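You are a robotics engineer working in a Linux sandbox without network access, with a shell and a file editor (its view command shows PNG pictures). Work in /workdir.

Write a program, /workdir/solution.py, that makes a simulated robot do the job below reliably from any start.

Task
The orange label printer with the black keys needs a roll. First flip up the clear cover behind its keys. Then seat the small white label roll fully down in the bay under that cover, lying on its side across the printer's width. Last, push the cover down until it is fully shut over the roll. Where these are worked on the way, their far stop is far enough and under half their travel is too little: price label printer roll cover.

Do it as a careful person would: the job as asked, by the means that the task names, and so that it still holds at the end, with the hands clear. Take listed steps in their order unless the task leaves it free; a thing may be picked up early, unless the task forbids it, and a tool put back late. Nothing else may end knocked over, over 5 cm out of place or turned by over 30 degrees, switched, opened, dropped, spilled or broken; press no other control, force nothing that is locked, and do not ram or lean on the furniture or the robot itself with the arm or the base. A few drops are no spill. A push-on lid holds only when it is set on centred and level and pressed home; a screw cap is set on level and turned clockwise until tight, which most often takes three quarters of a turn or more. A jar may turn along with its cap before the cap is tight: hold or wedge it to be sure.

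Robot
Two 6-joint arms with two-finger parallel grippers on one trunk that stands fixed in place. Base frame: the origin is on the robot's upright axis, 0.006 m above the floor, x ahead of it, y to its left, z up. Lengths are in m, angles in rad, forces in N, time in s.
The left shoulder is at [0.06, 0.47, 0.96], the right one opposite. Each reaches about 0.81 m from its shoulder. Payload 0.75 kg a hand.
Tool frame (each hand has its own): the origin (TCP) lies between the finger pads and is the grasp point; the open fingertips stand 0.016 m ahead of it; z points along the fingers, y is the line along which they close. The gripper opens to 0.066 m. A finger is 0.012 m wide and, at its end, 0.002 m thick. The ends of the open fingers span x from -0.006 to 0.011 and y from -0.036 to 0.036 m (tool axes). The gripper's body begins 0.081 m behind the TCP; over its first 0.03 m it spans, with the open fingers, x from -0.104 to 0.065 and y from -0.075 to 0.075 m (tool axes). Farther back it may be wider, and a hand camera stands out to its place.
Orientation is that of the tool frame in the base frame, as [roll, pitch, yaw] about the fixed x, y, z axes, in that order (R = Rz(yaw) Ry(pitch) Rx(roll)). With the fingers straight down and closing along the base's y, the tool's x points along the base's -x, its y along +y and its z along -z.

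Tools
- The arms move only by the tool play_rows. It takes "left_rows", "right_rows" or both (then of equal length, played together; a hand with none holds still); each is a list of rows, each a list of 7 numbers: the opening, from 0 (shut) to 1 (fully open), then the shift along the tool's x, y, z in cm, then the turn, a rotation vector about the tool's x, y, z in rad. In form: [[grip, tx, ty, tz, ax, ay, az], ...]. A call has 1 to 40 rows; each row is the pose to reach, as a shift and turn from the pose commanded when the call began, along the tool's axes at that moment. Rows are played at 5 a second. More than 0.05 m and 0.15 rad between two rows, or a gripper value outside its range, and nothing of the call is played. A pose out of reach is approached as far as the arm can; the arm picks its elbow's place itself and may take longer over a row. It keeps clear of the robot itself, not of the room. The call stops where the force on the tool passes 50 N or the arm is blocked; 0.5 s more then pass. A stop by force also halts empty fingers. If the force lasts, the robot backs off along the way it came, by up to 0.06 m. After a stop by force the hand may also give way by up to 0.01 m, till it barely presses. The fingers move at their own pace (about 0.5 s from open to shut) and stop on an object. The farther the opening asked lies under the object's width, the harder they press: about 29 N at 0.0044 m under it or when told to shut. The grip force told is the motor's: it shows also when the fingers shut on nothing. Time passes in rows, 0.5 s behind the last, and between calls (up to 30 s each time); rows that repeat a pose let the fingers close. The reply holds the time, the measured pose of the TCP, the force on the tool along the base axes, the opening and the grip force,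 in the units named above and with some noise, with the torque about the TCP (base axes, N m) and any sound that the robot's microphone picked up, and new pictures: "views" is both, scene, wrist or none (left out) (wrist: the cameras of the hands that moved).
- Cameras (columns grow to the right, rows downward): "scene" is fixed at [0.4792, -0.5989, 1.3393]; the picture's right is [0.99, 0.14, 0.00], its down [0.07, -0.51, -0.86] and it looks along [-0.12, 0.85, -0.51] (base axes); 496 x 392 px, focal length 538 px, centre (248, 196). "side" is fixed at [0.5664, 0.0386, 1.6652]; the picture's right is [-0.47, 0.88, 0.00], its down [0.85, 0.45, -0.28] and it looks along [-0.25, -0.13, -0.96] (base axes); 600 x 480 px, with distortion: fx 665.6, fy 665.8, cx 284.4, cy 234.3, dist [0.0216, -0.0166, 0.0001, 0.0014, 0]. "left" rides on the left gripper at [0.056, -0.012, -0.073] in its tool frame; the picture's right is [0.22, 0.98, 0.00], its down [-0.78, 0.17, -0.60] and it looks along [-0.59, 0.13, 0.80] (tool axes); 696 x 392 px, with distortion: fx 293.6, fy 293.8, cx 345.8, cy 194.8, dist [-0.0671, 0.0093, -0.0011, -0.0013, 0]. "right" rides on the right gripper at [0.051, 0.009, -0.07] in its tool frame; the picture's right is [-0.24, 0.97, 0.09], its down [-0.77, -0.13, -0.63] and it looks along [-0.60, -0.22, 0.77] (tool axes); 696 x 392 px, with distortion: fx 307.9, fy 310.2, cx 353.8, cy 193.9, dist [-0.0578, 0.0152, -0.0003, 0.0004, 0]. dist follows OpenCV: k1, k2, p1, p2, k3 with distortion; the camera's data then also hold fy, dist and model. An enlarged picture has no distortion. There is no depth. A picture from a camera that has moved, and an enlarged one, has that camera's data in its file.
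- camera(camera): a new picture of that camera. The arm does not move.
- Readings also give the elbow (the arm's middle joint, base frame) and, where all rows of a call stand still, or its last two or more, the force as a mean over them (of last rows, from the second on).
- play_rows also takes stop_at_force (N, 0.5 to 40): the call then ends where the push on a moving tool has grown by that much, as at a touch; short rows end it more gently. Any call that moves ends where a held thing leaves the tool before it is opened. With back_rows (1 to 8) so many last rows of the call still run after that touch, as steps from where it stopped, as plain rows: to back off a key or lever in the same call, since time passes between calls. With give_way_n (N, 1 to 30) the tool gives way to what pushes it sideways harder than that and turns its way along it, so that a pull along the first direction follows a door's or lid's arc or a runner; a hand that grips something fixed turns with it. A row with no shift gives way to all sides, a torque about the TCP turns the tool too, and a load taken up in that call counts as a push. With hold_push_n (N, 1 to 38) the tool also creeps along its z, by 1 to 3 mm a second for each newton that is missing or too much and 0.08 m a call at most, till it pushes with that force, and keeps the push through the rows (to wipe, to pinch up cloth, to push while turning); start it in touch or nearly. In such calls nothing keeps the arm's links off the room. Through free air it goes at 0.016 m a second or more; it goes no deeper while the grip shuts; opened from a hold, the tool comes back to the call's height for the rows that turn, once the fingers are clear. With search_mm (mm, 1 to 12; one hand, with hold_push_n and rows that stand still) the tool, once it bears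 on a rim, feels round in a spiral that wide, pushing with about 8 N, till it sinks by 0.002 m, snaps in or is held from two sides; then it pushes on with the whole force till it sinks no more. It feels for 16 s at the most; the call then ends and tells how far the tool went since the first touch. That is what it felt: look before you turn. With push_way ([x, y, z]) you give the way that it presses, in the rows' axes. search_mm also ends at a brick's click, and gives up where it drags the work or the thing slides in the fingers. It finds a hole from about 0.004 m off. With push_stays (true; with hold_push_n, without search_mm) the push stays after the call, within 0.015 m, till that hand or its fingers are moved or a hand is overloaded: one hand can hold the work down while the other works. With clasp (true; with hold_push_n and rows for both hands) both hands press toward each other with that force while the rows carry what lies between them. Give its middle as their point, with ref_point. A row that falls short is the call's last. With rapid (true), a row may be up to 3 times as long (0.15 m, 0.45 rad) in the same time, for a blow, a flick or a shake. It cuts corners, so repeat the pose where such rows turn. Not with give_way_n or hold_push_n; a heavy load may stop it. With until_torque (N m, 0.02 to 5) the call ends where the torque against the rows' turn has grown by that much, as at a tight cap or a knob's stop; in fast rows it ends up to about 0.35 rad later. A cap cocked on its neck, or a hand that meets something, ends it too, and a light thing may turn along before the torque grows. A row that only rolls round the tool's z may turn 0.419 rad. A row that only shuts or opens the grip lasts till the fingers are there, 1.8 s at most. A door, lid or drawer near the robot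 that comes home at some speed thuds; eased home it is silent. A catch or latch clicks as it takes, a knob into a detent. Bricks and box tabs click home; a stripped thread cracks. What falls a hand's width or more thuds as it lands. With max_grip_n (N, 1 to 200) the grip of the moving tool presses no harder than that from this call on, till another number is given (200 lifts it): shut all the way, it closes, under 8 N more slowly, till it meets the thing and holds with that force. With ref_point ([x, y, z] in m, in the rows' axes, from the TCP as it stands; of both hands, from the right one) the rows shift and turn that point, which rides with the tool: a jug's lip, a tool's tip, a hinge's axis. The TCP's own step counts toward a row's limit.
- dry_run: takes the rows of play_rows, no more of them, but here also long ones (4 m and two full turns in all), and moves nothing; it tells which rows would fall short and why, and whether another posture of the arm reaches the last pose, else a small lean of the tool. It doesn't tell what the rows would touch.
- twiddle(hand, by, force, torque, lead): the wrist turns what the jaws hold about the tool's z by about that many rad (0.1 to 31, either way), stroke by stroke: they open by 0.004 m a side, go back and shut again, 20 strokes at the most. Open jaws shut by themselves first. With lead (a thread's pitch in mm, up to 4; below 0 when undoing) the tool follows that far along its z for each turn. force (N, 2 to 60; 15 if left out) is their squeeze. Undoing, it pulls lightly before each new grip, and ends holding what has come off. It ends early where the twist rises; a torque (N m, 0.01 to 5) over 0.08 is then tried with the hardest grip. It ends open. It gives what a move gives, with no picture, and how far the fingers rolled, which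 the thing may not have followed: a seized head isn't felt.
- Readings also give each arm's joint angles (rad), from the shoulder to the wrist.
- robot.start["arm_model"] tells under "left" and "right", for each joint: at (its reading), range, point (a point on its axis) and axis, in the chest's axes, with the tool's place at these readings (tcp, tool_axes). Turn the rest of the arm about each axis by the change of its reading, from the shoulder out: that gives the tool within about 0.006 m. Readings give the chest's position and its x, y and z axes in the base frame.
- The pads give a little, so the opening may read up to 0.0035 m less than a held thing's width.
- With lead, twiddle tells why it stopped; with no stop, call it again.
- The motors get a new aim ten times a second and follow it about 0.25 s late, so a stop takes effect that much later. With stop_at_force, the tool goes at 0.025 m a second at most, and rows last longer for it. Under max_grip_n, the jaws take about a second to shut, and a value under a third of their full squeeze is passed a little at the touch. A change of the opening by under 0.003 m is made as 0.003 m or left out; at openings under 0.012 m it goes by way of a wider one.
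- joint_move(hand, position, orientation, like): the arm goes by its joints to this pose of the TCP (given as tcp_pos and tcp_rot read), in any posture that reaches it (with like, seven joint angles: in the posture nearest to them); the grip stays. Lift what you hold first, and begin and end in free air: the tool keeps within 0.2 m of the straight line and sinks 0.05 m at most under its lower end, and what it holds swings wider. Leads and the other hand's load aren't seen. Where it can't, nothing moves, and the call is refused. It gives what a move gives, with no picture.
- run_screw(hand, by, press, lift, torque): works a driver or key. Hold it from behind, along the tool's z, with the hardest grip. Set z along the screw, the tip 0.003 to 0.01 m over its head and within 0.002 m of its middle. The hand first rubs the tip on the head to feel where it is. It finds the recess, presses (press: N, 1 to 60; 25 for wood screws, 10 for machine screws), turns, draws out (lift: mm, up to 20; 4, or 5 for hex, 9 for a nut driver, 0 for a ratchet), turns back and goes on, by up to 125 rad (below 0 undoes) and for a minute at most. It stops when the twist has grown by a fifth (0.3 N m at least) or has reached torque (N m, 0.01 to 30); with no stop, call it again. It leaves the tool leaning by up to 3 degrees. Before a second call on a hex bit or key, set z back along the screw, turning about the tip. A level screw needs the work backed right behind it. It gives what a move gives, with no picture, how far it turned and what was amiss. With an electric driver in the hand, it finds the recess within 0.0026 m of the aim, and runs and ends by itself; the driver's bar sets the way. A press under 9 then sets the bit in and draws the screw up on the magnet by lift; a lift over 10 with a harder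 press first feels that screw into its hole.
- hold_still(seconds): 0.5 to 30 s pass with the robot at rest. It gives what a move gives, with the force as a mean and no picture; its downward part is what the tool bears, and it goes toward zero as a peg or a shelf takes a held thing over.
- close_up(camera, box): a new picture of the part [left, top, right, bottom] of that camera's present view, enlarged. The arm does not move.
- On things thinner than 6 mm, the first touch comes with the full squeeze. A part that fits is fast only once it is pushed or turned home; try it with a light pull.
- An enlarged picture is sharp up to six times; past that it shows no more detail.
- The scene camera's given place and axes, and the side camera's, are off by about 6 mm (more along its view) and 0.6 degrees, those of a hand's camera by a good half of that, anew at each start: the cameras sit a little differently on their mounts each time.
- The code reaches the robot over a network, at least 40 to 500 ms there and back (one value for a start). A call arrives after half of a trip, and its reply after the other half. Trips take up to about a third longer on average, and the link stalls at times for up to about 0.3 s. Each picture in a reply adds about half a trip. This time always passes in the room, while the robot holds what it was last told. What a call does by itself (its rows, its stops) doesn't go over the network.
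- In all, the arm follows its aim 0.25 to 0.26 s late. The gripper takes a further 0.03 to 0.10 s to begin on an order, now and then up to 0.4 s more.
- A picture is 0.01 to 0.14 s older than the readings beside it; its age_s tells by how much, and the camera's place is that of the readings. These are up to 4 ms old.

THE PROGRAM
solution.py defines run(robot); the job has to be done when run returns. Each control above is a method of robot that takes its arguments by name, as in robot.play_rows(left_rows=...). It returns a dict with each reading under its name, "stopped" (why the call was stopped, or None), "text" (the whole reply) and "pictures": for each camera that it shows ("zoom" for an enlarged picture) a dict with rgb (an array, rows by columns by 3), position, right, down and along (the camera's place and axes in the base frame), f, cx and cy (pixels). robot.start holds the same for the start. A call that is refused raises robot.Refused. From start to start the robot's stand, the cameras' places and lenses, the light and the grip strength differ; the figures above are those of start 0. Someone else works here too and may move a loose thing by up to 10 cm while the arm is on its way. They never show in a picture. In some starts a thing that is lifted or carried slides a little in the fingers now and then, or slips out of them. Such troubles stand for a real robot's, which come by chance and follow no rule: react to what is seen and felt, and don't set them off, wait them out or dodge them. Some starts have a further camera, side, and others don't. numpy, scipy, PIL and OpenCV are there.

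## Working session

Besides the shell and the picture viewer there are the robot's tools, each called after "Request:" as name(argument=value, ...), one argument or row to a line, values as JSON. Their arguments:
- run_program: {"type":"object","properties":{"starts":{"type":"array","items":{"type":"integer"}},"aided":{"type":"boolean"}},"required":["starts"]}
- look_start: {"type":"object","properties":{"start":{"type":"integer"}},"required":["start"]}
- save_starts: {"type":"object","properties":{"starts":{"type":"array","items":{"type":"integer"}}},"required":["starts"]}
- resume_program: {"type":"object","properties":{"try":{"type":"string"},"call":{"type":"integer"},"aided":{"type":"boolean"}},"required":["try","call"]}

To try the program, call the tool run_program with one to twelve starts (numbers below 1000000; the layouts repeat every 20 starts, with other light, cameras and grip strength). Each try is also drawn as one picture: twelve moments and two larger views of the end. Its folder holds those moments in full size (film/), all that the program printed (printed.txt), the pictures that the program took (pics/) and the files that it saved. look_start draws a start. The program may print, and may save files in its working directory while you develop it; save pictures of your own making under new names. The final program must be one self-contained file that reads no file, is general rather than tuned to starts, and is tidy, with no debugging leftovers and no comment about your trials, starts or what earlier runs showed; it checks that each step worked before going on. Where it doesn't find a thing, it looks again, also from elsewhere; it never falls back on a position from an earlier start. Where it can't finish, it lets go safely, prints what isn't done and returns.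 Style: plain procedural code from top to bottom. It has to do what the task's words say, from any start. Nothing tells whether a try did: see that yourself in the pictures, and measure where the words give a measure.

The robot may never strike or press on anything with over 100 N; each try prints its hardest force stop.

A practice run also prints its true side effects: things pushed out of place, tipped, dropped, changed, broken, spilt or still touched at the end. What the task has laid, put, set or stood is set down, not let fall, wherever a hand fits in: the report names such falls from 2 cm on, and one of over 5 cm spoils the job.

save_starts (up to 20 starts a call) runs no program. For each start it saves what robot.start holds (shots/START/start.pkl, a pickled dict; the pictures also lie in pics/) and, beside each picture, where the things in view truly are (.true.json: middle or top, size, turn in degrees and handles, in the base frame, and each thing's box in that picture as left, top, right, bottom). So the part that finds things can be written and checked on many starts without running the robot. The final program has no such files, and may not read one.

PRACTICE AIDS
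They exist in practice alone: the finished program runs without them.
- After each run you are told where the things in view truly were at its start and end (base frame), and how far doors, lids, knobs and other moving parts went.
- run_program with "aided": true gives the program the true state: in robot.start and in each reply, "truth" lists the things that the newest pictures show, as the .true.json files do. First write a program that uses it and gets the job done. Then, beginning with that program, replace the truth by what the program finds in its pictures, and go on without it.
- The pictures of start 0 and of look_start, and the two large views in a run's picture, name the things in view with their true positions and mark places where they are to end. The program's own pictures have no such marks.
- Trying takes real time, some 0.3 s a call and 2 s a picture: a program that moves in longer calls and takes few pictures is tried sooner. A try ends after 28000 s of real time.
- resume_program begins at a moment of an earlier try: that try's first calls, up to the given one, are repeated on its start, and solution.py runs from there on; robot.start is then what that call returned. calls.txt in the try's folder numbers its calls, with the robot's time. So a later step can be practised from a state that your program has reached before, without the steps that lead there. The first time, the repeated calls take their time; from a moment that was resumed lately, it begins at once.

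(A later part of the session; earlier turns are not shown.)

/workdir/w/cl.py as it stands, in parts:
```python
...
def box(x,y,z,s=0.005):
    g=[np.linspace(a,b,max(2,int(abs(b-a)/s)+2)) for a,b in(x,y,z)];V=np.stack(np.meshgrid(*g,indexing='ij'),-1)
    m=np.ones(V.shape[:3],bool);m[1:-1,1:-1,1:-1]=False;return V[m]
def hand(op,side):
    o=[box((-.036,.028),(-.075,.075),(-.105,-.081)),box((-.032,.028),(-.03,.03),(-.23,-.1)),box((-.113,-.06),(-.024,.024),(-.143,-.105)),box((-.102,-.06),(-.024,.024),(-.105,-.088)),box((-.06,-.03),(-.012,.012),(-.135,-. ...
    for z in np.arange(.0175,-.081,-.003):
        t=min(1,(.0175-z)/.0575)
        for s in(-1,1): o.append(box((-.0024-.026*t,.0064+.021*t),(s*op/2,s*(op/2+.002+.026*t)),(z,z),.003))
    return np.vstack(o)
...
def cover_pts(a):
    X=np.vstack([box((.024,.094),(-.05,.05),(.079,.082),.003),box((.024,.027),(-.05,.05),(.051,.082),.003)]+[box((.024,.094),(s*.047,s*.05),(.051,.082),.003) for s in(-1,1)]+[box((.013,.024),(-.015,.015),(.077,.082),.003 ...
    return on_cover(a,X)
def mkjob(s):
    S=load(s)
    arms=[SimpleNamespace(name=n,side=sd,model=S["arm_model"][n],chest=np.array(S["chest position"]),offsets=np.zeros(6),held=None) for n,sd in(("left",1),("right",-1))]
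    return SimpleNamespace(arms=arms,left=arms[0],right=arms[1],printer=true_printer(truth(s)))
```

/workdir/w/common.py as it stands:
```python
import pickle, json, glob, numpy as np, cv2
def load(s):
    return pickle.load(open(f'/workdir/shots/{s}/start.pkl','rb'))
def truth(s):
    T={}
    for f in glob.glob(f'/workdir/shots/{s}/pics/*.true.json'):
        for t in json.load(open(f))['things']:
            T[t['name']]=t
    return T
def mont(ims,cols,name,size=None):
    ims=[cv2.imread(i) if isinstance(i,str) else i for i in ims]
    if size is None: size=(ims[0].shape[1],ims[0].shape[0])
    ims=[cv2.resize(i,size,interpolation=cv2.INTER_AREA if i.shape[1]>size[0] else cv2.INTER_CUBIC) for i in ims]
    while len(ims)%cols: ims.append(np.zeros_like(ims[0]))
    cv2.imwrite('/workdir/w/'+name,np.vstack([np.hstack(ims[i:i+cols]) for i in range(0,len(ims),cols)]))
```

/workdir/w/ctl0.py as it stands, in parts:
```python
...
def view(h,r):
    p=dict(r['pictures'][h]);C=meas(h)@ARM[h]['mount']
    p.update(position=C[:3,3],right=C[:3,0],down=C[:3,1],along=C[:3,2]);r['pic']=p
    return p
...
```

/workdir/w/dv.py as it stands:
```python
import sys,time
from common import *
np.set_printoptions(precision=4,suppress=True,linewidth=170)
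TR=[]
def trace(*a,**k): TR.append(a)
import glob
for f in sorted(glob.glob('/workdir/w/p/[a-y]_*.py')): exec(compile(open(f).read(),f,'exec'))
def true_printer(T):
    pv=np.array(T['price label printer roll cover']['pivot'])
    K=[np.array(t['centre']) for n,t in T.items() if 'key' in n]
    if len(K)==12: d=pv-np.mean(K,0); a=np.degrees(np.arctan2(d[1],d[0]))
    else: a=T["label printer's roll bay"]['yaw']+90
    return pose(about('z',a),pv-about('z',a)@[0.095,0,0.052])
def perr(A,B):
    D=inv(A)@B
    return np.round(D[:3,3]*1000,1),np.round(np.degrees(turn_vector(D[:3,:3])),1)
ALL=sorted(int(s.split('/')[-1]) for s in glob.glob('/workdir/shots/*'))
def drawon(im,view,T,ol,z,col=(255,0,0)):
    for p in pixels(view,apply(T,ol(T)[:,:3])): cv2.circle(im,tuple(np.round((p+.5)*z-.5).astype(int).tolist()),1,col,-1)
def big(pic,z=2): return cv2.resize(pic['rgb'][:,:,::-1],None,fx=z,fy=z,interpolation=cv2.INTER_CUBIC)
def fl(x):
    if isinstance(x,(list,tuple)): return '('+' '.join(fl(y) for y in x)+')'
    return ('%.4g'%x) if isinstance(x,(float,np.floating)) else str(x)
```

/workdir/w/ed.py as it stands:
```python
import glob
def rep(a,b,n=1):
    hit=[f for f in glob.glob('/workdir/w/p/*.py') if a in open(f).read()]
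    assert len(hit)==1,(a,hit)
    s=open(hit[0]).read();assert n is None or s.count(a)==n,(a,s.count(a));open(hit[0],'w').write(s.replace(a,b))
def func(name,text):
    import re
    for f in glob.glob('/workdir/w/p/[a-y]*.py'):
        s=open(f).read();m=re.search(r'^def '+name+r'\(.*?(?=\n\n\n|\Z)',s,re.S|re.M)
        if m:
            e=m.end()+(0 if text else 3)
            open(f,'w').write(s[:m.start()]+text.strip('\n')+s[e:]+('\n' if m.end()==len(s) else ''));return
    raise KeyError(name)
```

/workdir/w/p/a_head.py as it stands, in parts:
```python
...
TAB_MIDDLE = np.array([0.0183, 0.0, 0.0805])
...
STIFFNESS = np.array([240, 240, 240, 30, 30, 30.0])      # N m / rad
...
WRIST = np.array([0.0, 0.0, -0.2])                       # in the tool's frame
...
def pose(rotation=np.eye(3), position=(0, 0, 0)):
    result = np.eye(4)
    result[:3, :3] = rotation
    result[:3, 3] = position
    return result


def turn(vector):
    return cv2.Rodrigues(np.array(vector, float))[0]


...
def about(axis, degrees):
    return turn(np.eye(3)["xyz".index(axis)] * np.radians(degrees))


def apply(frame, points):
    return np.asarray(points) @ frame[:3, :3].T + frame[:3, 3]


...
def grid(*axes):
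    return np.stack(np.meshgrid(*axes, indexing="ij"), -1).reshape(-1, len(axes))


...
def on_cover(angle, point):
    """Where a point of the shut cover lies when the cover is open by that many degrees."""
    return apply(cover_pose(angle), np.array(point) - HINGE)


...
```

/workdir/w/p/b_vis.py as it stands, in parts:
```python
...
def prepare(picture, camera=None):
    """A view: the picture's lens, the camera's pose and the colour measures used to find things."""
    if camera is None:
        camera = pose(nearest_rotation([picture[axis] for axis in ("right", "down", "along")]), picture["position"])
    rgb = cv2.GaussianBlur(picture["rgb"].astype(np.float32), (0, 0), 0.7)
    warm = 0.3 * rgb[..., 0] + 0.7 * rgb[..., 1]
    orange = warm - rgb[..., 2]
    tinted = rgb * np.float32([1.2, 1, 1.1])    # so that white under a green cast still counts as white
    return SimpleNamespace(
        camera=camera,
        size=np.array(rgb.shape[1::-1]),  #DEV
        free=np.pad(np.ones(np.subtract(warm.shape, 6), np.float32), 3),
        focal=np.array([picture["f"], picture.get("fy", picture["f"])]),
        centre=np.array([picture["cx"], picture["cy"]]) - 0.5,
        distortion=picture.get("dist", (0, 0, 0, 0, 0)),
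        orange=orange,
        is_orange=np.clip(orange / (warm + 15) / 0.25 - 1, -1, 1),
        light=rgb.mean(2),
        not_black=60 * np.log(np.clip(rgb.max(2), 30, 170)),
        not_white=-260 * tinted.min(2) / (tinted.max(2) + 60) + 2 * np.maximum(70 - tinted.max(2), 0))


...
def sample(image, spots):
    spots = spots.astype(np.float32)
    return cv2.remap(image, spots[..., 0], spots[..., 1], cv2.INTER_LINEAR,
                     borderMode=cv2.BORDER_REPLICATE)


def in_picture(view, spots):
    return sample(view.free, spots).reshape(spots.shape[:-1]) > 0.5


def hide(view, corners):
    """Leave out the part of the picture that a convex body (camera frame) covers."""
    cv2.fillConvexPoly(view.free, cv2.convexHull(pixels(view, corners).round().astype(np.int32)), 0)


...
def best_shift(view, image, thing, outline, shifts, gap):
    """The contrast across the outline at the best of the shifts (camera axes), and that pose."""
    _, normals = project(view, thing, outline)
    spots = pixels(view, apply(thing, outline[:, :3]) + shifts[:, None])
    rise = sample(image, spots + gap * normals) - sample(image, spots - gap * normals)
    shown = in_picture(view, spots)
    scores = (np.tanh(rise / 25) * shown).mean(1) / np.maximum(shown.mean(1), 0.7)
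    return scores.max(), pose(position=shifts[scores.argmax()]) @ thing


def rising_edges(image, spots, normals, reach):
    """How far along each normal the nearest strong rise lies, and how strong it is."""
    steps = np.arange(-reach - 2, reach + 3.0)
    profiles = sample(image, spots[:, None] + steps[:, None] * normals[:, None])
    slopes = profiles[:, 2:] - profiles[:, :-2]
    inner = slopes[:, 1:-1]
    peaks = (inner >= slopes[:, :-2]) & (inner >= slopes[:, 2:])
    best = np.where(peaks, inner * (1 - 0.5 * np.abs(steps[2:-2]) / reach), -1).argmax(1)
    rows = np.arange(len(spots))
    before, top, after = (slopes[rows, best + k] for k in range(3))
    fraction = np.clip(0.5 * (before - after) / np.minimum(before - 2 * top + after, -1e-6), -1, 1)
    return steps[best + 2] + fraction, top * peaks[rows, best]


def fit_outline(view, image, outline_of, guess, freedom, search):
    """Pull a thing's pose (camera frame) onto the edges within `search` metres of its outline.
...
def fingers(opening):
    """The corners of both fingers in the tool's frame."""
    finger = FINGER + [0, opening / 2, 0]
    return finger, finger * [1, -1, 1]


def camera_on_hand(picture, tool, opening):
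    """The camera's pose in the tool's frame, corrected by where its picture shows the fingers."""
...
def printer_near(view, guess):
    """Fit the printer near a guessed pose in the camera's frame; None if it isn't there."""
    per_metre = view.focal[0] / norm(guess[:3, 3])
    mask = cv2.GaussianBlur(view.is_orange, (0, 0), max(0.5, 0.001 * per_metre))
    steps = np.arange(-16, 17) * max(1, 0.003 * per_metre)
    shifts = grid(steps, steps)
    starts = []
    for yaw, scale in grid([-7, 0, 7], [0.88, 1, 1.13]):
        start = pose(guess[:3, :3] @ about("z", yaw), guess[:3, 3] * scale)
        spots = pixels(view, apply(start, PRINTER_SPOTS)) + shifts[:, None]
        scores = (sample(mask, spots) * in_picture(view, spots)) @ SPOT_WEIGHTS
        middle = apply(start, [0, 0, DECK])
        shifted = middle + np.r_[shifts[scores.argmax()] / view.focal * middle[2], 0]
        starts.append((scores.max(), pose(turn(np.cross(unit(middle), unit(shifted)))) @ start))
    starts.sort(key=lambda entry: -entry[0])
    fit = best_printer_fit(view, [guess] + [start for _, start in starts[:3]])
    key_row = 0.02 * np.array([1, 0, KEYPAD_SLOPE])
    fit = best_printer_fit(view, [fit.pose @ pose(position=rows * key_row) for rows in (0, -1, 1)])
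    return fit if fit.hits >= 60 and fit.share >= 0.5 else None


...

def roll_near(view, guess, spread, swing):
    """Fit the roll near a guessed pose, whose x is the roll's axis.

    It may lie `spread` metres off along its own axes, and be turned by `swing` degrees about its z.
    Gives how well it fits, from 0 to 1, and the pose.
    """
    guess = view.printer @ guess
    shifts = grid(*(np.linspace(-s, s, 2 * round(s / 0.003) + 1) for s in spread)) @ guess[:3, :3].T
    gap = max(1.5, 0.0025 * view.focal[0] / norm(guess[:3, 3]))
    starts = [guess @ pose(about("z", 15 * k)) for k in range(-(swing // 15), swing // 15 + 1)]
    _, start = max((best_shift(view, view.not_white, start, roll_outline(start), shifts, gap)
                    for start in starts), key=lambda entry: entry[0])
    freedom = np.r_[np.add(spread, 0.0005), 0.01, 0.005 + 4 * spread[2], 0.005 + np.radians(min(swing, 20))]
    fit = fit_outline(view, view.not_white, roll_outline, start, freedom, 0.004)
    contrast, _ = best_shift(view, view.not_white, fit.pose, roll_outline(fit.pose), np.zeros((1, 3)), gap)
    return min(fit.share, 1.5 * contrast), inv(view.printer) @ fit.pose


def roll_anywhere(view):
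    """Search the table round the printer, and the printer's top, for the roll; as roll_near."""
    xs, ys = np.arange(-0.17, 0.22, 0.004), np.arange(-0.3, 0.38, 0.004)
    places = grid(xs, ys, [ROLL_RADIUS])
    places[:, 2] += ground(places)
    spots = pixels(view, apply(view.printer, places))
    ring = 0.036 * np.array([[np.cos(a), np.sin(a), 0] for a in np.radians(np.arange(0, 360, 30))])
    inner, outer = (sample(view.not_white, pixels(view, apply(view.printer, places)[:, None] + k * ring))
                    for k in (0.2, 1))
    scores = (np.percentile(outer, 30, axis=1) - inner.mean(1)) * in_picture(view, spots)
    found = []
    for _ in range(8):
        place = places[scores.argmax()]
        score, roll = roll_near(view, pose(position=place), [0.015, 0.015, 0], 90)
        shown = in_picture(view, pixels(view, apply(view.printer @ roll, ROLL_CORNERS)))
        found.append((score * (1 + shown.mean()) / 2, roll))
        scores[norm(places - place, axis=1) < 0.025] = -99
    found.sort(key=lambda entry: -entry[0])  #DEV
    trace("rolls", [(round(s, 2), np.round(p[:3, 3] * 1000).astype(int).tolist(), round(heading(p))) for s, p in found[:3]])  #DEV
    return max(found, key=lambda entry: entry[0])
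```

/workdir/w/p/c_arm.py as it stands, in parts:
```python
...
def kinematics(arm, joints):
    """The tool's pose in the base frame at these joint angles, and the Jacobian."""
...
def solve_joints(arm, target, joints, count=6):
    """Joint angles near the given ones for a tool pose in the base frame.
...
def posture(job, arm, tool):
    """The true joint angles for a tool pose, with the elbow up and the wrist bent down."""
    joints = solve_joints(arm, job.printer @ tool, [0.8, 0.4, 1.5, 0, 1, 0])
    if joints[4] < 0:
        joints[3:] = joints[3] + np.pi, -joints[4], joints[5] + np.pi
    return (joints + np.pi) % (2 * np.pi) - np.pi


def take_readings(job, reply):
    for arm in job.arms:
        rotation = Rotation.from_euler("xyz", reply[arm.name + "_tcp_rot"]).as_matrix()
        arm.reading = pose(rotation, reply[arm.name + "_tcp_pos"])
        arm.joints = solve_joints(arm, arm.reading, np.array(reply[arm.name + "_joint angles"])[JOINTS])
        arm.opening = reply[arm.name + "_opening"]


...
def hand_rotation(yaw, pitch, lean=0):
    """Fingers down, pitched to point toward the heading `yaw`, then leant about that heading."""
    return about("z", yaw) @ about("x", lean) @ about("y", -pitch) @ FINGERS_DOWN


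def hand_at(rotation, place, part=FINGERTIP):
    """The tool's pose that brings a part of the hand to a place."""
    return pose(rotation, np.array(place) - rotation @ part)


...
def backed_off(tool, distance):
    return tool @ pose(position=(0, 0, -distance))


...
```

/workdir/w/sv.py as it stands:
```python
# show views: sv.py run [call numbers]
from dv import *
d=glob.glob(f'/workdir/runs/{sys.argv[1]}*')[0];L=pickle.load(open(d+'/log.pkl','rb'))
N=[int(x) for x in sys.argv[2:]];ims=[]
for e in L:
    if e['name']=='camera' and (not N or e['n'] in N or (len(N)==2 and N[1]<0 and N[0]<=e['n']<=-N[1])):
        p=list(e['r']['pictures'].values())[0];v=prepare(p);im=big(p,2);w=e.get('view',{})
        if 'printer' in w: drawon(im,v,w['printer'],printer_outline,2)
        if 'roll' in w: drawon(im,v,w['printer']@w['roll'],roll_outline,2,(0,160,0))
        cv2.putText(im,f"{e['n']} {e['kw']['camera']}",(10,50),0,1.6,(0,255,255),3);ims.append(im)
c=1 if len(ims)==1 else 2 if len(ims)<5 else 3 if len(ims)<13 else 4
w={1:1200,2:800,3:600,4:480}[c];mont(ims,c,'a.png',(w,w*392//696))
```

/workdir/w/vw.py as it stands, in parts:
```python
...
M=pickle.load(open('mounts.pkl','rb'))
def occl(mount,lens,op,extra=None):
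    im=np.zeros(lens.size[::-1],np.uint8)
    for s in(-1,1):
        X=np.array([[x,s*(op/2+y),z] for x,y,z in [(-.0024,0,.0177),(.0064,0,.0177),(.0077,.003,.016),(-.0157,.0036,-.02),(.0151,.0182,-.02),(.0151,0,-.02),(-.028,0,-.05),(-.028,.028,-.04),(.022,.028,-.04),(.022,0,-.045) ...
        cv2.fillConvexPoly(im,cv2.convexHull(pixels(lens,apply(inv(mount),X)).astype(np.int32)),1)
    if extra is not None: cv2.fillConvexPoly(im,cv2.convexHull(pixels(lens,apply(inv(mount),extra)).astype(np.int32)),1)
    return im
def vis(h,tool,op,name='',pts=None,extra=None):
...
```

```bash
cd /workdir/w && cat > t26.py <<'E'
from vw import *
pts=np.array([on_cover(a,TAB_MIDDLE+[0,y,0]) for a in(0,) for y in(-.015,0,.015)])
for spin in(90,-90):
  for op in(.05,.066):
    R=about('y',20)@hand_rotation(20,90)@about('z',spin);sg=-np.sign(R[2,1])
    T=hand_at(R,[.024,-.004,.066],[.002,sg*op/2,.0177])
    for b in(.11,.06,.025,0): vis('right',backed_off(T,b),op,f'{spin} {op} {b}',pts)
for p,y,z in((42,.15,.12),(50,.09,.085),(54,.07,.075),(55,.05,.07),(56,.04,.062)):
    vis('left',hand_at(hand_rotation(-85,p)@about('z',-8),[0,y,z]),0,f'hold {p} {y} {z}')
E
python t26.py; cat > t27.py <<'E'
from cl import *
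HL=hand(0,-1);CV=cKDTree(np.vstack([cover_pts(a) for a in(0,10,20,30)]));op=.066
R=about('y',20)@hand_rotation(20,90)@about('z',-90);sg=-np.sign(R[2,1]);print(sg,R)
T=[hand_at(R,p,[.002,sg*op/2,.0177]) for p in([-.03,-.025,.085],[.024,-.004,.064],[.024,-.004,.075],[.035,-.004,.1],[.05,-.004,.125])]
XR=cKDTree(np.vstack([apply(t,hand(op,1)) for t in T]));J=[mkjob(s) for s in(17,7,14,11)]
for az,p,r,u,v in((-85,58,-8,.002,.03),(-85,58,-8,.002,.014),(-85,58,-8,0,.014),(-85,62,-8,0,.014),(-80,58,-8,0,.014),(-85,58,0,0,.014),(-90,58,0,-.002,.014),(-90,58,-8,-.002,.014),(-85,58,-8,-.002,.014),(-85,54,-8,-.002,.016)):
    t=hand_at(hand_rotation(az,p)@about('z',r),[u,v,.05]);X=apply(t,HL);far=HL[:,2]<0
    K=cKDTree(np.vstack([box((-.0305,-.0155),(y-.013,y+.013),(.04,.0455),.002) for y in(0,.034)]))
    print((az,p,r,u,v),'cover %.0f'%(1000*CV.query(X)[0].min()),'table %.0f'%(1000*X[:,2].min()),'keys %.0f'%(1000*K.query(X)[0].min()),'right %.0f'%(1000*XR.query(X)[0].min()),[np.round(posture(j,j.left,t)[3:5],2) for j in J])
E
python t27.py
```

```text
1.0 [[ 0.3214 -0.342   0.883 ]
 [-0.9397  0.      0.342 ]
 [-0.117  -0.9397 -0.3214]]
(-85, 58, -8, 0.002, 0.03) cover 4 table 40 keys 7 right 27 [array([1.6 , 0.61]), array([1.4 , 0.59]), array([1.25, 0.71]), array([1.71, 0.64])]
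(-85, 58, -8, 0.002, 0.014) cover 1 table 40 keys 7 right 12 [array([1.58, 0.59]), array([1.35, 0.58]), array([1.21, 0.7 ]), array([1.7 , 0.62])]
(-85, 58, -8, 0, 0.014) cover 3 table 40 keys 6 right 12 [array([1.58, 0.59]), array([1.36, 0.58]), array([1.21, 0.7 ]), array([1.71, 0.62])]
(-85, 62, -8, 0, 0.014) cover 3 table 33 keys 5 right 12 [array([1.74, 0.64]), array([1.55, 0.6 ]), array([1.37, 0.7 ]), array([1.84, 0.68])]
(-80, 58, -8, 0, 0.014) cover 6 table 40 keys 6 right 12 [array([1.71, 0.51]), array([1.44, 0.48]), array([1.27, 0.59]), array([1.86, 0.55])]
(-85, 58, 0, 0, 0.014) cover 4 table 39 keys 6 right 12 [array([1.58, 0.59]), array([1.36, 0.58]), array([1.21, 0.7 ]), array([1.71, 0.62])]
(-90, 58, 0, -0.002, 0.014) cover 2 table 39 keys 6 right 12 [array([1.49, 0.68]), array([1.3 , 0.67]), array([1.17, 0.8 ]), array([1.6 , 0.69])]
(-90, 58, -8, -0.002, 0.014) cover 1 table 40 keys 6 right 12 [array([1.48, 0.68]), array([1.3 , 0.68]), array([1.17, 0.8 ]), array([1.59, 0.69])]
(-85, 58, -8, -0.002, 0.014) cover 4 table 40 keys 5 right 12 [array([1.59, 0.59]), array([1.37, 0.57]), array([1.22, 0.69]), array([1.72, 0.62])]
(-85, 54, -8, -0.002, 0.016) cover 5 table 46 keys 6 right 13 [array([1.41, 0.56]), array([1.18, 0.58]), array([1.07, 0.71]), array([1.56, 0.57])]Traceback (most recent call last):
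  File "/workdir/w/t26.py", line 7, in <module>
    for b in(.11,.06,.025,0): vis('right',backed_off(T,b),op,f'{spin} {op} {b}',pts)
                              ~~~^^^^^^^^^^^^^^^^^^^^^^^^^^^^^^^^^^^^^^^^^^^^^^^^^^^
  File "/workdir/w/vw.py", line 17, in vis
    ok=free(uv);N.append(ok.sum())
  File "/workdir/w/vw.py", line 16, in <lambda>
    free=lambda uv:in_picture(lens,uv)&(sample(im,uv[None])[0]==0)
                   ~~~~~~~~~~^^^^^^^^^
  File "/workdir/w/p/b_vis.py", line 47, in in_picture
    return sample(view.free, spots).reshape(spots.shape[:-1]) > 0.5
                  ^^^^^^^^^
AttributeError: 'types.SimpleNamespace' object has no attribute 'free'
```

```bash
cd /workdir/w && sed -i "s/^def occl/for h in M:\n    for m,l in M[h]: l.free=np.pad(np.ones(l.size[::-1]-6,np.float32),3)\ndef occl/" vw.py && python t26.py; cat > t27.py <<'E'
from cl import *
HL=hand(0,-1);CV=cKDTree(np.vstack([cover_pts(a) for a in(0,10,20,30)]));op=.066
R=about('y',20)@hand_rotation(22,90)@about('z',-90);sg=1
T=[hand_at(R,p,[.002,sg*op/2,.0177]) for p in([-.03,-.025,.085],[.024,-.004,.064],[.024,-.004,.075],[.035,-.004,.1],[.05,-.004,.125])]
XR=cKDTree(np.vstack([apply(t,hand(op,1)) for t in T]));J=[mkjob(s) for s in(7,14,11)]
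K=cKDTree(np.vstack([box((-.0305,-.0155),(y-.013,y+.013),(.04,.0455),.002) for y in(0,.034)]));O=[]
for az,p,r,u in grid([-90,-83,-76],[44,48,52,56],[-15,0,15],[0,.002]):
    t=hand_at(hand_rotation(az,p)@about('z',r),[u,.016,.05]);X=apply(t,HL)
    c=[round(1000*q.query(X,distance_upper_bound=.03)[0].min(),1) for q in(CV,K,XR)];O.append((min(c[0],c[1],c[2]*.7),az,p,r,u,c,t))
for o in sorted(O,key=lambda o:-o[0])[:12]: print(fl(o[:-1]),[(np.round(posture(j,j.left,o[-1])[3:5],2),round(norm(apply(j.printer@o[-1],WRIST)-[.06,.47,.96]),3).item()) for j in J])
E
python t27.py
```

```text
90 0.05 0.11               n [195 236 298] err [1.  1.1 1.2] [1.   0.99 0.93]
90 0.05 0.06               n [129 147 211] err [0.6 0.7 0.8] [1.   1.   0.98]
90 0.05 0.025              n [ 87  93 142] err [0.5 0.5 0.6] [1.   1.   0.99]
90 0.05 0                  n [ 59  63 102] err [0.4 0.4 0.8] [1. 1. 1.]
90 0.066 0.11              n [197 234 304] err [1.1 1.2 1.3] [1.   0.99 0.94]
90 0.066 0.06              n [122 141 207] err [0.7 0.8 0.8] [1.   1.   0.99]
90 0.066 0.025             n [ 78  86 135] err [0.5 0.6 0.6] [1. 1. 1.]
90 0.066 0                 n [55 59 96] err [0.4 0.5 1. ] [1. 1. 1.]
-90 0.05 0.11              n [125 145 199] err [0.9 1.2 1.3] [0.98 1.   1.  ]
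-90 0.05 0.06              n [ 69  80 109] err [0.6 0.9 1.1] [0.99 1.   1.  ]
-90 0.05 0.025             n [43 46 65] err [0.5 0.8 1. ] [1. 1. 1.]
-90 0.05 0                 n [26 30 42] err [0.5 2.9 4.8] [0.99 0.99 1.  ]
-90 0.066 0.11             n [108 124 179] err [1.  1.3 1.5] [0.97 0.99 1.  ]
-90 0.066 0.06             n [56 66 98] err [0.7 0.9 1.1] [0.99 1.   1.  ]
-90 0.066 0.025            n [34 40 58] err [0.6 0.9 5.6] [1. 1. 1.]
-90 0.066 0                n [27 27 39] err [0.6 4.5 5.4] [0.99 0.99 1.  ]
hold 42 0.15 0.12          n [306 329 367] err [1.8 2.1 2.2] 
hold 50 0.09 0.085         n [247 282 345] err [0.8 1.  1. ] 
hold 54 0.07 0.075         n [231 263 334] err [0.6 0.7 0.8] 
hold 55 0.05 0.07          n [205 243 314] err [0.5 0.5 0.6] 
hold 56 0.04 0.062         n [221 241 312] err [0.4 0.4 0.5] 
(6.6 -76 52 -15 0 (6.6 7.2 10.9)) [(array([1.1 , 0.41]), 0.514), (array([1.  , 0.54]), 0.542), (array([1.67, 0.4 ]), 0.41)]
(6.3 -76 56 -15 0 (6.3 6.3 13.2)) [(array([1.39, 0.4 ]), 0.505), (array([1.22, 0.51]), 0.534), (array([1.9 , 0.46]), 0.402)]
(5.9 -76 56 0 0.002 (8.1 5.9 10.3)) [(array([1.38, 0.4 ]), 0.507), (array([1.21, 0.52]), 0.535), (array([1.89, 0.46]), 0.403)]
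(5.8 -83 56 0 0 (5.8 6 14.6)) [(array([1.3 , 0.54]), 0.517), (array([1.16, 0.66]), 0.547), (array([1.69, 0.56]), 0.414)]
(5.5 -83 52 0 0 (5.5 7.2 14.2)) [(array([1.09, 0.55]), 0.524), (array([0.99, 0.68]), 0.554), (array([1.5 , 0.52]), 0.422)]
(5.39 -76 52 0 0.002 (7.8 7.2 7.7)) [(array([1.09, 0.41]), 0.515), (array([0.99, 0.54]), 0.543), (array([1.66, 0.4 ]), 0.412)]
(5.3 -83 44 0 0 (5.3 9.2 8.1)) [(array([0.72, 0.64]), 0.542), (array([0.69, 0.79]), 0.57), (array([1.07, 0.5 ]), 0.44)]
(5.3 -83 48 0 0 (5.3 8.3 11.2)) [(array([0.89, 0.58]), 0.533), (array([0.83, 0.73]), 0.562), (array([1.29, 0.5 ]), 0.43)]
(5.2 -83 56 15 0.002 (5.2 6.1 9.1)) [(array([1.29, 0.54]), 0.518), (array([1.15, 0.66]), 0.548), (array([1.68, 0.57]), 0.415)]
(5.2 -76 56 0 0 (10.1 5.2 8.5)) [(array([1.39, 0.4 ]), 0.505), (array([1.22, 0.51]), 0.534), (array([1.9 , 0.46]), 0.402)]
(5.11 -83 56 15 0 (7 5.2 7.3)) [(array([1.3 , 0.53]), 0.516), (array([1.16, 0.66]), 0.547), (array([1.69, 0.56]), 0.414)]
(5.11 -76 48 -15 0 (6.5 8 7.3)) [(array([0.84, 0.46]), 0.523), (array([0.8 , 0.59]), 0.55), (array([1.38, 0.38]), 0.42)]
```

```bash
cd /workdir/w && cat > t28.py <<'E'
from cl import *
for run,s in(('013',7),('012_start3',3),('012_start14',14)):
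  d=glob.glob(f'/workdir/runs/{run}*')[0];L=pickle.load(open(d+'/log.pkl','rb'));job=mkjob(s);E={'left':[],'right':[]}
  for e in L[:108]:
    r=e['r'];kw=e['kw']
    if 't' not in r: continue
    take_readings(job,r)
    for a in job.arms:
        if e['name']=='joint_move' and kw['hand']==a.name: a.aim=pose(Rotation.from_euler('xyz',kw['orientation']).as_matrix(),kw['position'])
        elif a.name+'_rows' in kw:
            w=np.array(kw[a.name+'_rows'][-1]);a.aim=a.aim@pose(turn(w[4:]),w[1:4]/100)
            lead=solve_joints(a,a.aim,a.joints)-a.joints;Jc=kinematics(a,a.joints)[1]
            E[a.name].append(lead+Jc.T@np.r_[r[a.name+'_wrist_force'],r[a.name+'_wrist_torque']]/STIFFNESS)
  for k in E: print(run,k,np.round(np.mean(E[k],0)*1000),np.round(np.std(E[k],0)*1000,1))
print(L[108]['r']['text'][:400]);print(L[108]['r']['stopped'],L[108]['r'].keys(),len(L[108]['kw']['right_rows']),len(L[109]['kw']['right_rows']))
E
python t28.py
```

```text
013 left [  2. -14.  -6.   8.  46.  -3.] [ 9.   6.   9.9 28.  44.4  7.6]
013 right [ -2. -16.   3.   6.  59.  -1.] [ 3.1 11.3  7.6 10.4 53.3  7.8]
012_start3 left [ -1. -16.  -7.   3.  20.   0.] [ 5.  11.8  6.5 24.5 57.3  8.2]
012_start3 right [ -1. -19.  -7.   4.   5.  -1.] [  4.   17.3  12.    8.2 108.7   7.1]
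012_start14 left [  4. -19.  -6.   0.  27.  -3.] [ 5.1 12.1  9.2 19.7 80.3  5.7]
012_start14 right [ -5. -10.  -2.  16.  36.  -3.] [ 4.5 11.5  9.9 12.  74.2  6.7]
t: 217.8
left_tcp_pos: [0.3883, 0.0576, 1.0071]
left_tcp_rot: [3.11, 0.304, 2.265]
left_wrist_force: [14.0, -16.8, 3.6]
left_wrist_torque: [0.26, 0.33, -0.01]
left_opening: 0.0658
left_gripper_force: 0.0
left_joint angles: [0.915, 0.386, 0.0, 1.244, -0.045, 1.21, 0.052]
left_elbow: [0.1621, 0.337, 1.216]
right_tcp_pos: [0.4515, 0.0061, 0.9585]
right_tcp_rot: [2.861, 0.538, 2.936]
right_wrist_force
None dict_keys(['stopped', 'text', 't', 'left_tcp_pos', 'left_tcp_rot', 'left_wrist_force', 'left_wrist_torque', 'left_opening', 'left_gripper_force', 'left_joint angles', 'left_elbow', 'right_tcp_pos', 'right_tcp_rot', 'right_wrist_force', 'right_wrist_torque', 'right_opening', 'right_gripper_force', 'right_joint angles', 'right_elbow', 'right hand out of reach, approached as far as the arm can', "right joints allow a turn about the tool's z of", 'chest position', 'chest axes', 'truth', 'pictures']) 18 7
```

```bash
cd /workdir && for s in 7 3 17; do echo == $s; cut -c1-150 runs/012_start$s/out.txt | grep -A60 ' lean ' | grep -v -e sight -e 'approac/m r' -e 'seat_ro/m' -e '(-8[0-9] 16' ; done; grep -h '  roll ' runs/012_start{3,17}/out.txt; cd w; python sv.py 012_start7 63 68 71 76
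```

```text
== 7
 71 lean 30 4.023
 72 approac/m l (36 106 97) err (-2.7 1.2 -4.4) +-++-- (5 -27 6 2 -6 -5) F (17 -12 -6) 0.0254
 73       true ((84.2 (0.596 -0.053 0.847)) (0.517 0.046 0.897))
 74 approac/m l (50 9 84) err (-0.8 0.2 -0.6) ++--++ (5 14 -6 2 -6 0) F (-20 20 1) 0.0254
 75       true ((84.2 (0.596 -0.053 0.847)) (0.546 -0.045 0.883))
 76   roll 0.29 (-2.5 9.7 3.9) (45.1 26 91.4) (22.8 -23.1 -87.8)
 76   held (1.8 0 9.3) (-0.727 0 0.686) 0.0254
 77 settle/m l (59 -5 66) err (-0.2 0.1 -1) ++--++ (5 13 -8 -2 -1 6) F (-19 18 1) 0.0254
 78       true ((84.2 (0.596 -0.053 0.847)) (0.557 -0.059 0.867))
 79 grip left 0.033 0.0334
 82 approac/m l (-80 159 203) err (-0.2 -0.8 3.4) +---++ (4 -22 -7 4 1 3) F (3 -2 -7) 0.0659
 83       true ((84.2 (0.596 -0.053 0.847)) (0.556 -0.056 0.859))
 83 rolls ((0.95 (55 4 64) -91) (0.55 (55 -7 64) -91) (0.43 (105 -57 13) -103))
 85 tab 84.5 0.96 1
 88 grip right 0 0
 89 push_co/m r (130 5 155) err (0.9 0.7 8.5) --++-- (1 -9 10 -2 -10 2) F (16 10 5) 0
 91 push_co/m r (31 3 89) err (7 -1.6 2.8) +++--+ (10 15 13 -1 13 3) F (19 13 10) 0
 92 push_co/p r (30 2 89) err (-1.4 -0.8 -0.3) 000000 (0 26 17 -6 38 0) F (14 12 11) 0
 93    >> heard: click
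 93 push_co/p r (24 -1 86) err (-5.4 -2.6 -1.9) 000000 (0 52 33 -12 74 0) F (12 10 19) 0
 94       true ((0 (0.596 -0.053 0.847)) (0.557 -0.056 0.859))
 95 push_co/m r (22 -2 126) err (-1.9 -0.5 -10.4) 0---++ (2 -30 -4 -3 -6 4) F (0 0 -9) 0
 97 tab 0 0.97 0.98
== 3
 53 lean 25 1.667
 54 approac/m l (37 108 99) err (-1.4 0.6 -1.9) --++-- (-3 -44 0 7 -3 -8) F (14 -9 -6) 0.0255
 55       true ((88.4 (0.564 -0.004 0.842)) (0.491 0.1 0.893))
 56 approac/m l (48 12 80) err (-1.6 0.7 -3.3) ++---+ (0 -5 -19 10 -1 -9) F (-12 11 4) 0.0255
 57       true ((88.4 (0.564 -0.004 0.842)) (0.515 0.006 0.876))
 58   roll 0.8 (0 0 -0.1) (47.2 15.2 85.5) (19.4 -19.3 -88.4)
 58   held (1 -0.1 11.5) (-0.739 0.001 0.673) 0.0255
 59 settle/m l (58 -3 64) err (-0.5 -0.1 -1.4) ++--++ (1 -6 -18 4 4 -4) F (-14 12 4) 0.0255
 60       true ((88.4 (0.564 -0.004 0.842)) (0.525 -0.009 0.859))
 61 grip left 0.033 0.0334
 65       true ((88.5 (0.563 -0.004 0.842)) (0.524 -0.006 0.854))
 65 rolls ((0.98 (55 2 63) -90) (0.98 (55 2 63) -90) (0.47 (102 -56 14) -80))
 67 tab 89.2 0.94 1
 70 grip right 0 0
 71 push_co/m r (136 3 151) err (0.6 -1.2 8.2) --++-- (-2 -29 0 6 -8 -4) F (15 11 5) 0
 73    >> heard: click
 73 push_co/m r (31 3 87) err (6.6 -1.5 0.8) +++--+ (11 -10 8 2 8 10) F (15 11 8) 0
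 74 push_co/p r (31 2 87) err (-0.1 -0.3 0) 000000 (0 27 17 1 39 0) F (10 10 9) 0
 75 push_co/p r (28 -1 87) err (-2.5 -2.7 -0.2) 000000 (0 53 33 1 77 0) F (13 13 17) 0
 76       true ((0 (0.563 -0.004 0.842)) (0.524 -0.006 0.854))
 77 push_co/m r (26 -1 124) err (-1.3 -0.3 -12.8) 0--++- (1 -51 -18 1 4 -4) F (1 1 -9) 0
 79 tab 0.1 0.93 1
== 17
 51 lean 20 1.333
 52 approac/m l (37 107 97) err (-1 0.5 -1.5) --++-- (-2 -46 2 2 -5 3) F (14 -15 -4) 0.0256
 53       true ((89.4 (0.474 -0.064 0.856)) (0.42 0.049 0.906))
 54 approac/m l (49 12 78) err (-0.5 1.5 -2.8) ++--++ (5 -6 -17 -9 -1 16) F (-14 18 -1) 0.0256
 55       true ((89.4 (0.474 -0.064 0.856)) (0.427 -0.046 0.887))
 56   roll 0.89 (-0.1 0.4 0.2) (47.6 16.6 83.2) (15.7 -15.3 -89.4)
 56   held (1.8 0 10.3) (-0.838 -0.001 0.545) 0.0256
 57 settle/m l (57 -3 62) err (-1.1 0.5 -1) ++--++ (3 -4 -21 1 0 0) F (-14 18 1) 0.0256
 58       true ((89.4 (0.474 -0.064 0.856)) (0.434 -0.062 0.871))
 59 grip left 0.033 0.0333
 63       true ((89.5 (0.472 -0.061 0.856)) (0.431 -0.058 0.867))
 63 rolls ((1 (54 2 63) -90) (1 (54 2 63) -90) (0.45 (102 -58 14) -91))
 65 tab 89.7 0.94 1
 68 grip right 0 0
 69 push_co/m r (137 2 141) err (1.6 -2 -1.3) -++--+ (-1 -4 1 -1 -8 3) F (2 3 7) 0
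 71 push_co/m r (27 4 89) err (2.3 -0.4 3.1) +++--+ (6 3 -3 11 4 -6) F (-1 -4 6) 0
 72 push_co/p r (25 3 88) err (-1.5 -1 -0.8) 000000 (0 22 16 10 33 0) F (8 12 9) 0
 73    >> heard: click
 73 push_co/p r (22 -1 86) err (-2.4 -3.3 -2.1) 000000 (0 44 31 20 66 0) F (11 16 14) 0
 74       true ((0 (0.472 -0.062 0.856)) (0.431 -0.059 0.868))
 75 push_co/m r (22 -1 132) err (-0.3 -0.1 -4.1) 0--++- (0 -40 -13 -2 -1 1) F (-1 -1 -10) 0
 77       true ((0 (0.472 -0.062 0.856)) (0.431 -0.058 0.867))
 77 tab 0 0.98 1
 44   roll 1 (-0.7 1.3 0.1) (32.8 143.5 13.7) (0 2.1 0.8)
 46   roll 0.93 (1.2 0.3 -1) (34 143.8 12.8) (0 1.2 1.2)
 50   roll 0.64 (0.7 -0.1 -0.4) (34.7 143.7 12.4) (0 0.9 1.2)
 53   roll 0.88 (2.3 0 -0.5) (36.5 142.7 41.9) (-0.3 0.3 1.6)
 58   roll 0.8 (0 0 -0.1) (47.2 15.2 85.5) (19.4 -19.3 -88.4)
 42   roll 1 (-0.6 -0.1 0.9) (33.2 140.7 14.5) (0 2.1 0.5)
 44   roll 1 (-0.3 -0.2 -0.6) (33 140.5 13.9) (0 1.9 0.3)
 48   roll 0.85 (0.5 0.4 -0.4) (33.5 140.9 13.4) (0 1.4 0.4)
 51   roll 0.81 (1.3 0.1 -0.5) (33.3 140.8 42.3) (-0.2 1.3 0.7)
 56   roll 0.89 (-0.1 0.4 0.2) (47.6 16.6 83.2) (15.7 -15.3 -89.4)
```

View /workdir/w/a.png

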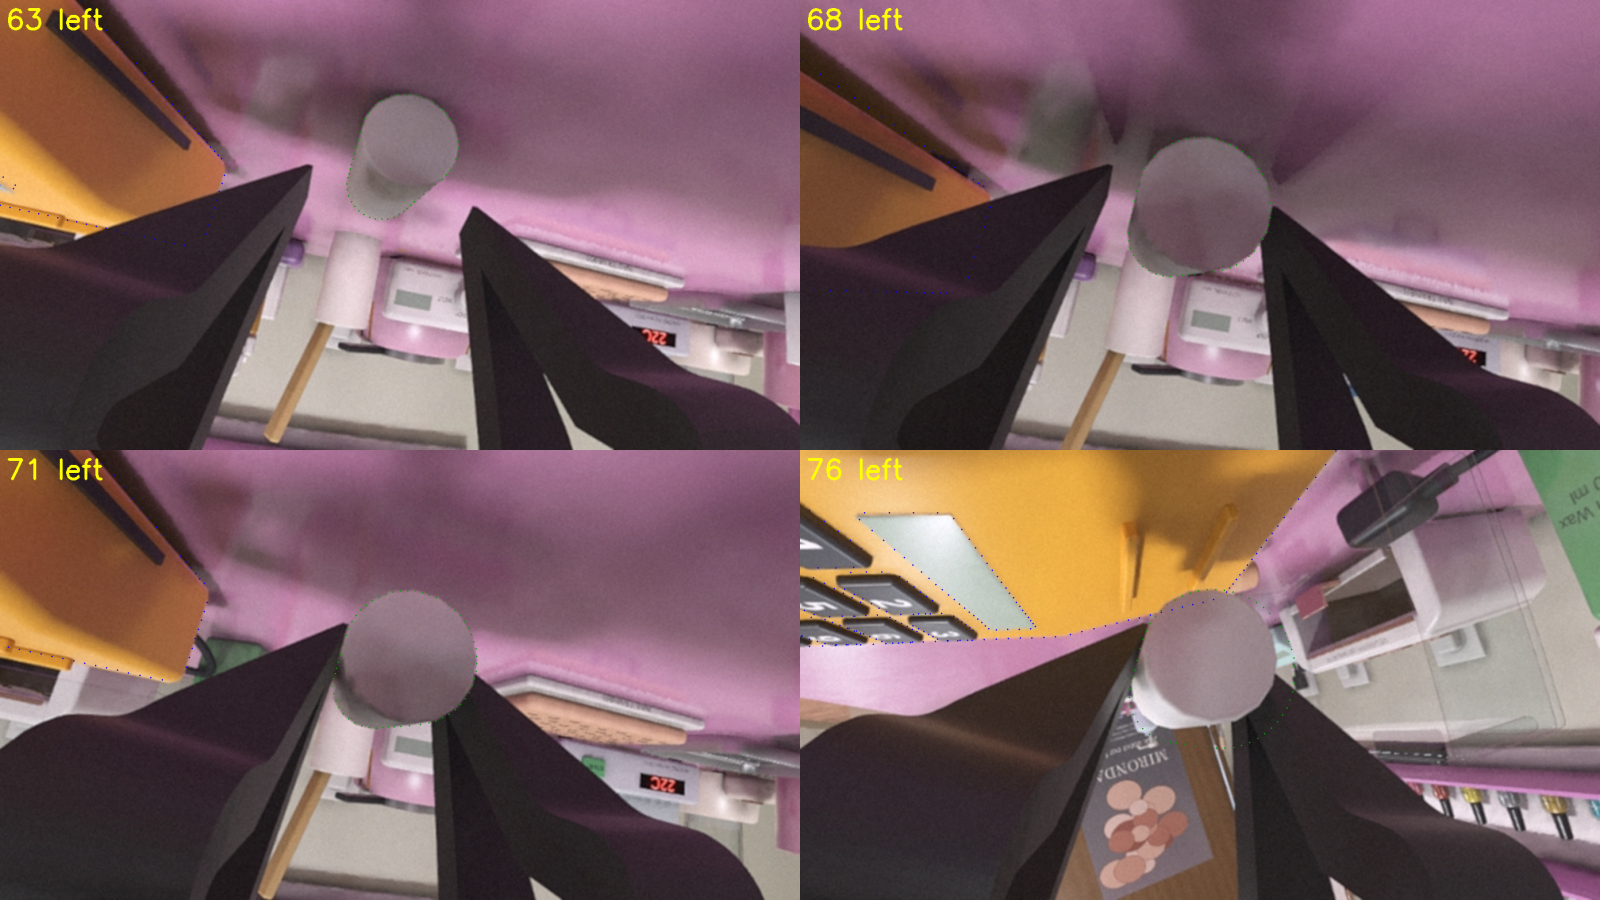

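```bash
cd /workdir/w && cat > e9.py <<'E'
from ed import *
rep('''        orange=orange,
''','''        colour=rgb,
        orange=orange,
''')
rep('''def in_picture(''','''def rise(before, after):
    """How much sampled values rise; between colours, any change counts as a rise."""
    return norm(after - before, axis=-1) if after.ndim == 3 else after - before


def in_picture(''')
rep('''    rise = sample(image, spots + gap * normals) - sample(image, spots - gap * normals)
''','''    contrast = rise(sample(image, spots - gap * normals), sample(image, spots + gap * normals))
''')
rep("np.tanh(rise / 25)","np.tanh(contrast / 25)")
rep("slopes = profiles[:, 2:] - profiles[:, :-2]","slopes = rise(profiles[:, :-2], profiles[:, 2:])")
rep("def roll_near(view, guess,","def roll_near(view, image, guess,")
rep("best_shift(view, view.not_white, start,","best_shift(view, image, start,")
rep("fit_outline(view, view.not_white, roll_outline","fit_outline(view, image, roll_outline")
rep("best_shift(view, view.not_white, fit.pose","best_shift(view, image, fit.pose")
rep("roll_near(view, pose(position=place)","roll_near(view, view.not_white, pose(position=place)")
rep("fit.share >= 0.5 else None","fit.share >= 0.4 else None")
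E
python e9.py; cat > t29.py <<'E'
from dv import *
rng=np.random.default_rng(0)
for run in sys.argv[1:]:
  for d in sorted(glob.glob(f'/workdir/runs/{run}*')):
    L=pickle.load(open(d+'/log.pkl','rb'));S=L[0]['r']
    T=pose(Rotation.from_euler('xyz',S['left_tcp_rot']).as_matrix(),S['left_tcp_pos']);mount=camera_on_hand(S['pictures']['left'],T,S['left_opening'])
    for e in L:
        if 't' in e['r']: op=e['r']['left_opening']
        w=e.get('view',{})
        if 'roll' in w and e['kw']['camera']=='left':
            v=prepare(e['r']['pictures']['left']);v.printer=w['printer']
            for f in fingers(op): hide(v,apply(inv(mount),f))
            o=[]
            for im in(v.not_white,v.colour):
                sp=np.array([.012,0,.009] if op<.03 else [.012,.012,.006]);R=[roll_near(v,im,w['roll']@pose(position=rng.uniform(-.5,.5,3)*sp),sp,0 if op<.03 else 5) for k in range(5)]
                P=[(inv(w['roll'])@r)[:3,3]*1000 for s,r in R]
                o+=[round(min(s for s,r in R),2),np.round(np.mean(P,0),1).tolist(),round(norm(np.std(P,0)),1),'|']
            print(d[-11:],e['n'],op,fl(o))
E
python t29.py 010 011 012
```

```text
/010_start1 59 0.0659 (1 (-2.7 -0.2 1.4) 0 | 0.86 (-2.2 -0.2 1.2) 0 |)
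/010_start1 61 0.0659 (0.93 (-1.9 -0.4 0.8) 0 | 0.83 (-1.8 -0.3 0.8) 0 |)
/010_start1 63 0.0499 (0.49 (-2.2 -1.2 0.8) 0.7 | 0.32 (-9.3 -2.3 5.1) 2.7 |)
/010_start1 68 0.0257 (0.6 (-1.4 -0.2 0.4) 0.3 | 0.62 (-1.8 -0.2 0.6) 0 |)
/011_start1 49 0.0659 (1 (-2 -0.3 2.1) 0 | 1 (-1.5 -0.2 1.5) 0 |)
/011_start1 51 0.0441 (1 (-1.8 -0.2 1.1) 0 | 0.85 (-1.5 -0.2 0.9) 0 |)
/011_start1 55 0.0441 (0.79 (-1.4 -0.2 0.5) 0 | 0.71 (-1.5 -0.2 0.8) 0 |)
/011_start1 58 0.0254 (0.86 (-1.5 -0.2 0.6) 0 | 0.83 (-1.2 -0.2 0.6) 0 |)
/011_start1 63 0.0254 (0.86 (-0.6 -0.2 0.1) 0 | 0.95 (-0.3 -0.1 -0.1) 0 |)
012_start17 42 0.0659 (1 (-0.1 -0 0.1) 0 | 1 (0.5 0.1 -0.6) 0 |)
012_start17 44 0.0442 (1 (0 0 -0) 0 | 0.85 (0.4 0 -0.3) 0 |)
012_start17 48 0.0442 (0.87 (0.1 0 -0.1) 0 | 0.67 (0.3 -0 -0.1) 0 |)
012_start17 51 0.0256 (0.81 (0 0 -0) 0 | 0.77 (0.1 0 0.1) 0 |)
012_start17 56 0.0256 (0.89 (-0 -0 0) 0 | 0.91 (0.2 -0 -0.1) 0 |)
/012_start3 44 0.0657 (1 (-0.1 -0 0.1) 0.1 | 1 (1.1 0.2 -1) 0 |)
/012_start3 46 0.0439 (0.93 (0.1 0 -0.1) 0 | 0.92 (0.4 0.1 -0.1) 0 |)
/012_start3 50 0.0439 (0.65 (0.2 0.1 -0.1) 0 | 0.8 (-0.1 0.1 0.2) 0 |)
/012_start3 53 0.0255 (0.85 (-0 -0 0) 0 | 0.98 (0.4 0.1 -0.2) 0.1 |)
/012_start3 58 0.0255 (0.8 (0 0 -0) 0 | 0.95 (0.3 0 -0.2) 0 |)
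/012_start7 61 0.0659 (1 (-0.1 -0 0.1) 0 | 1 (1.1 0.1 -0.8) 0 |)
/012_start7 63 0.044 (0.83 (0.1 0 -0) 0 | 0.93 (0.1 0 0.2) 0 |)
/012_start7 68 0.044 (0.13 (-15.7 -5.2 6) 4.1 | 0.82 (0.4 -0.1 -0.1) 0 |)
/012_start7 71 0.0254 (0.08 (4.4 0.1 -2.5) 8.6 | 0.82 (0.4 -0 -0.1) 0 |)
/012_start7 76 0.0254 (0.26 (3.9 0 -2.9) 4.7 | 0.4 (5.6 0.1 -4) 5.4 |)
```

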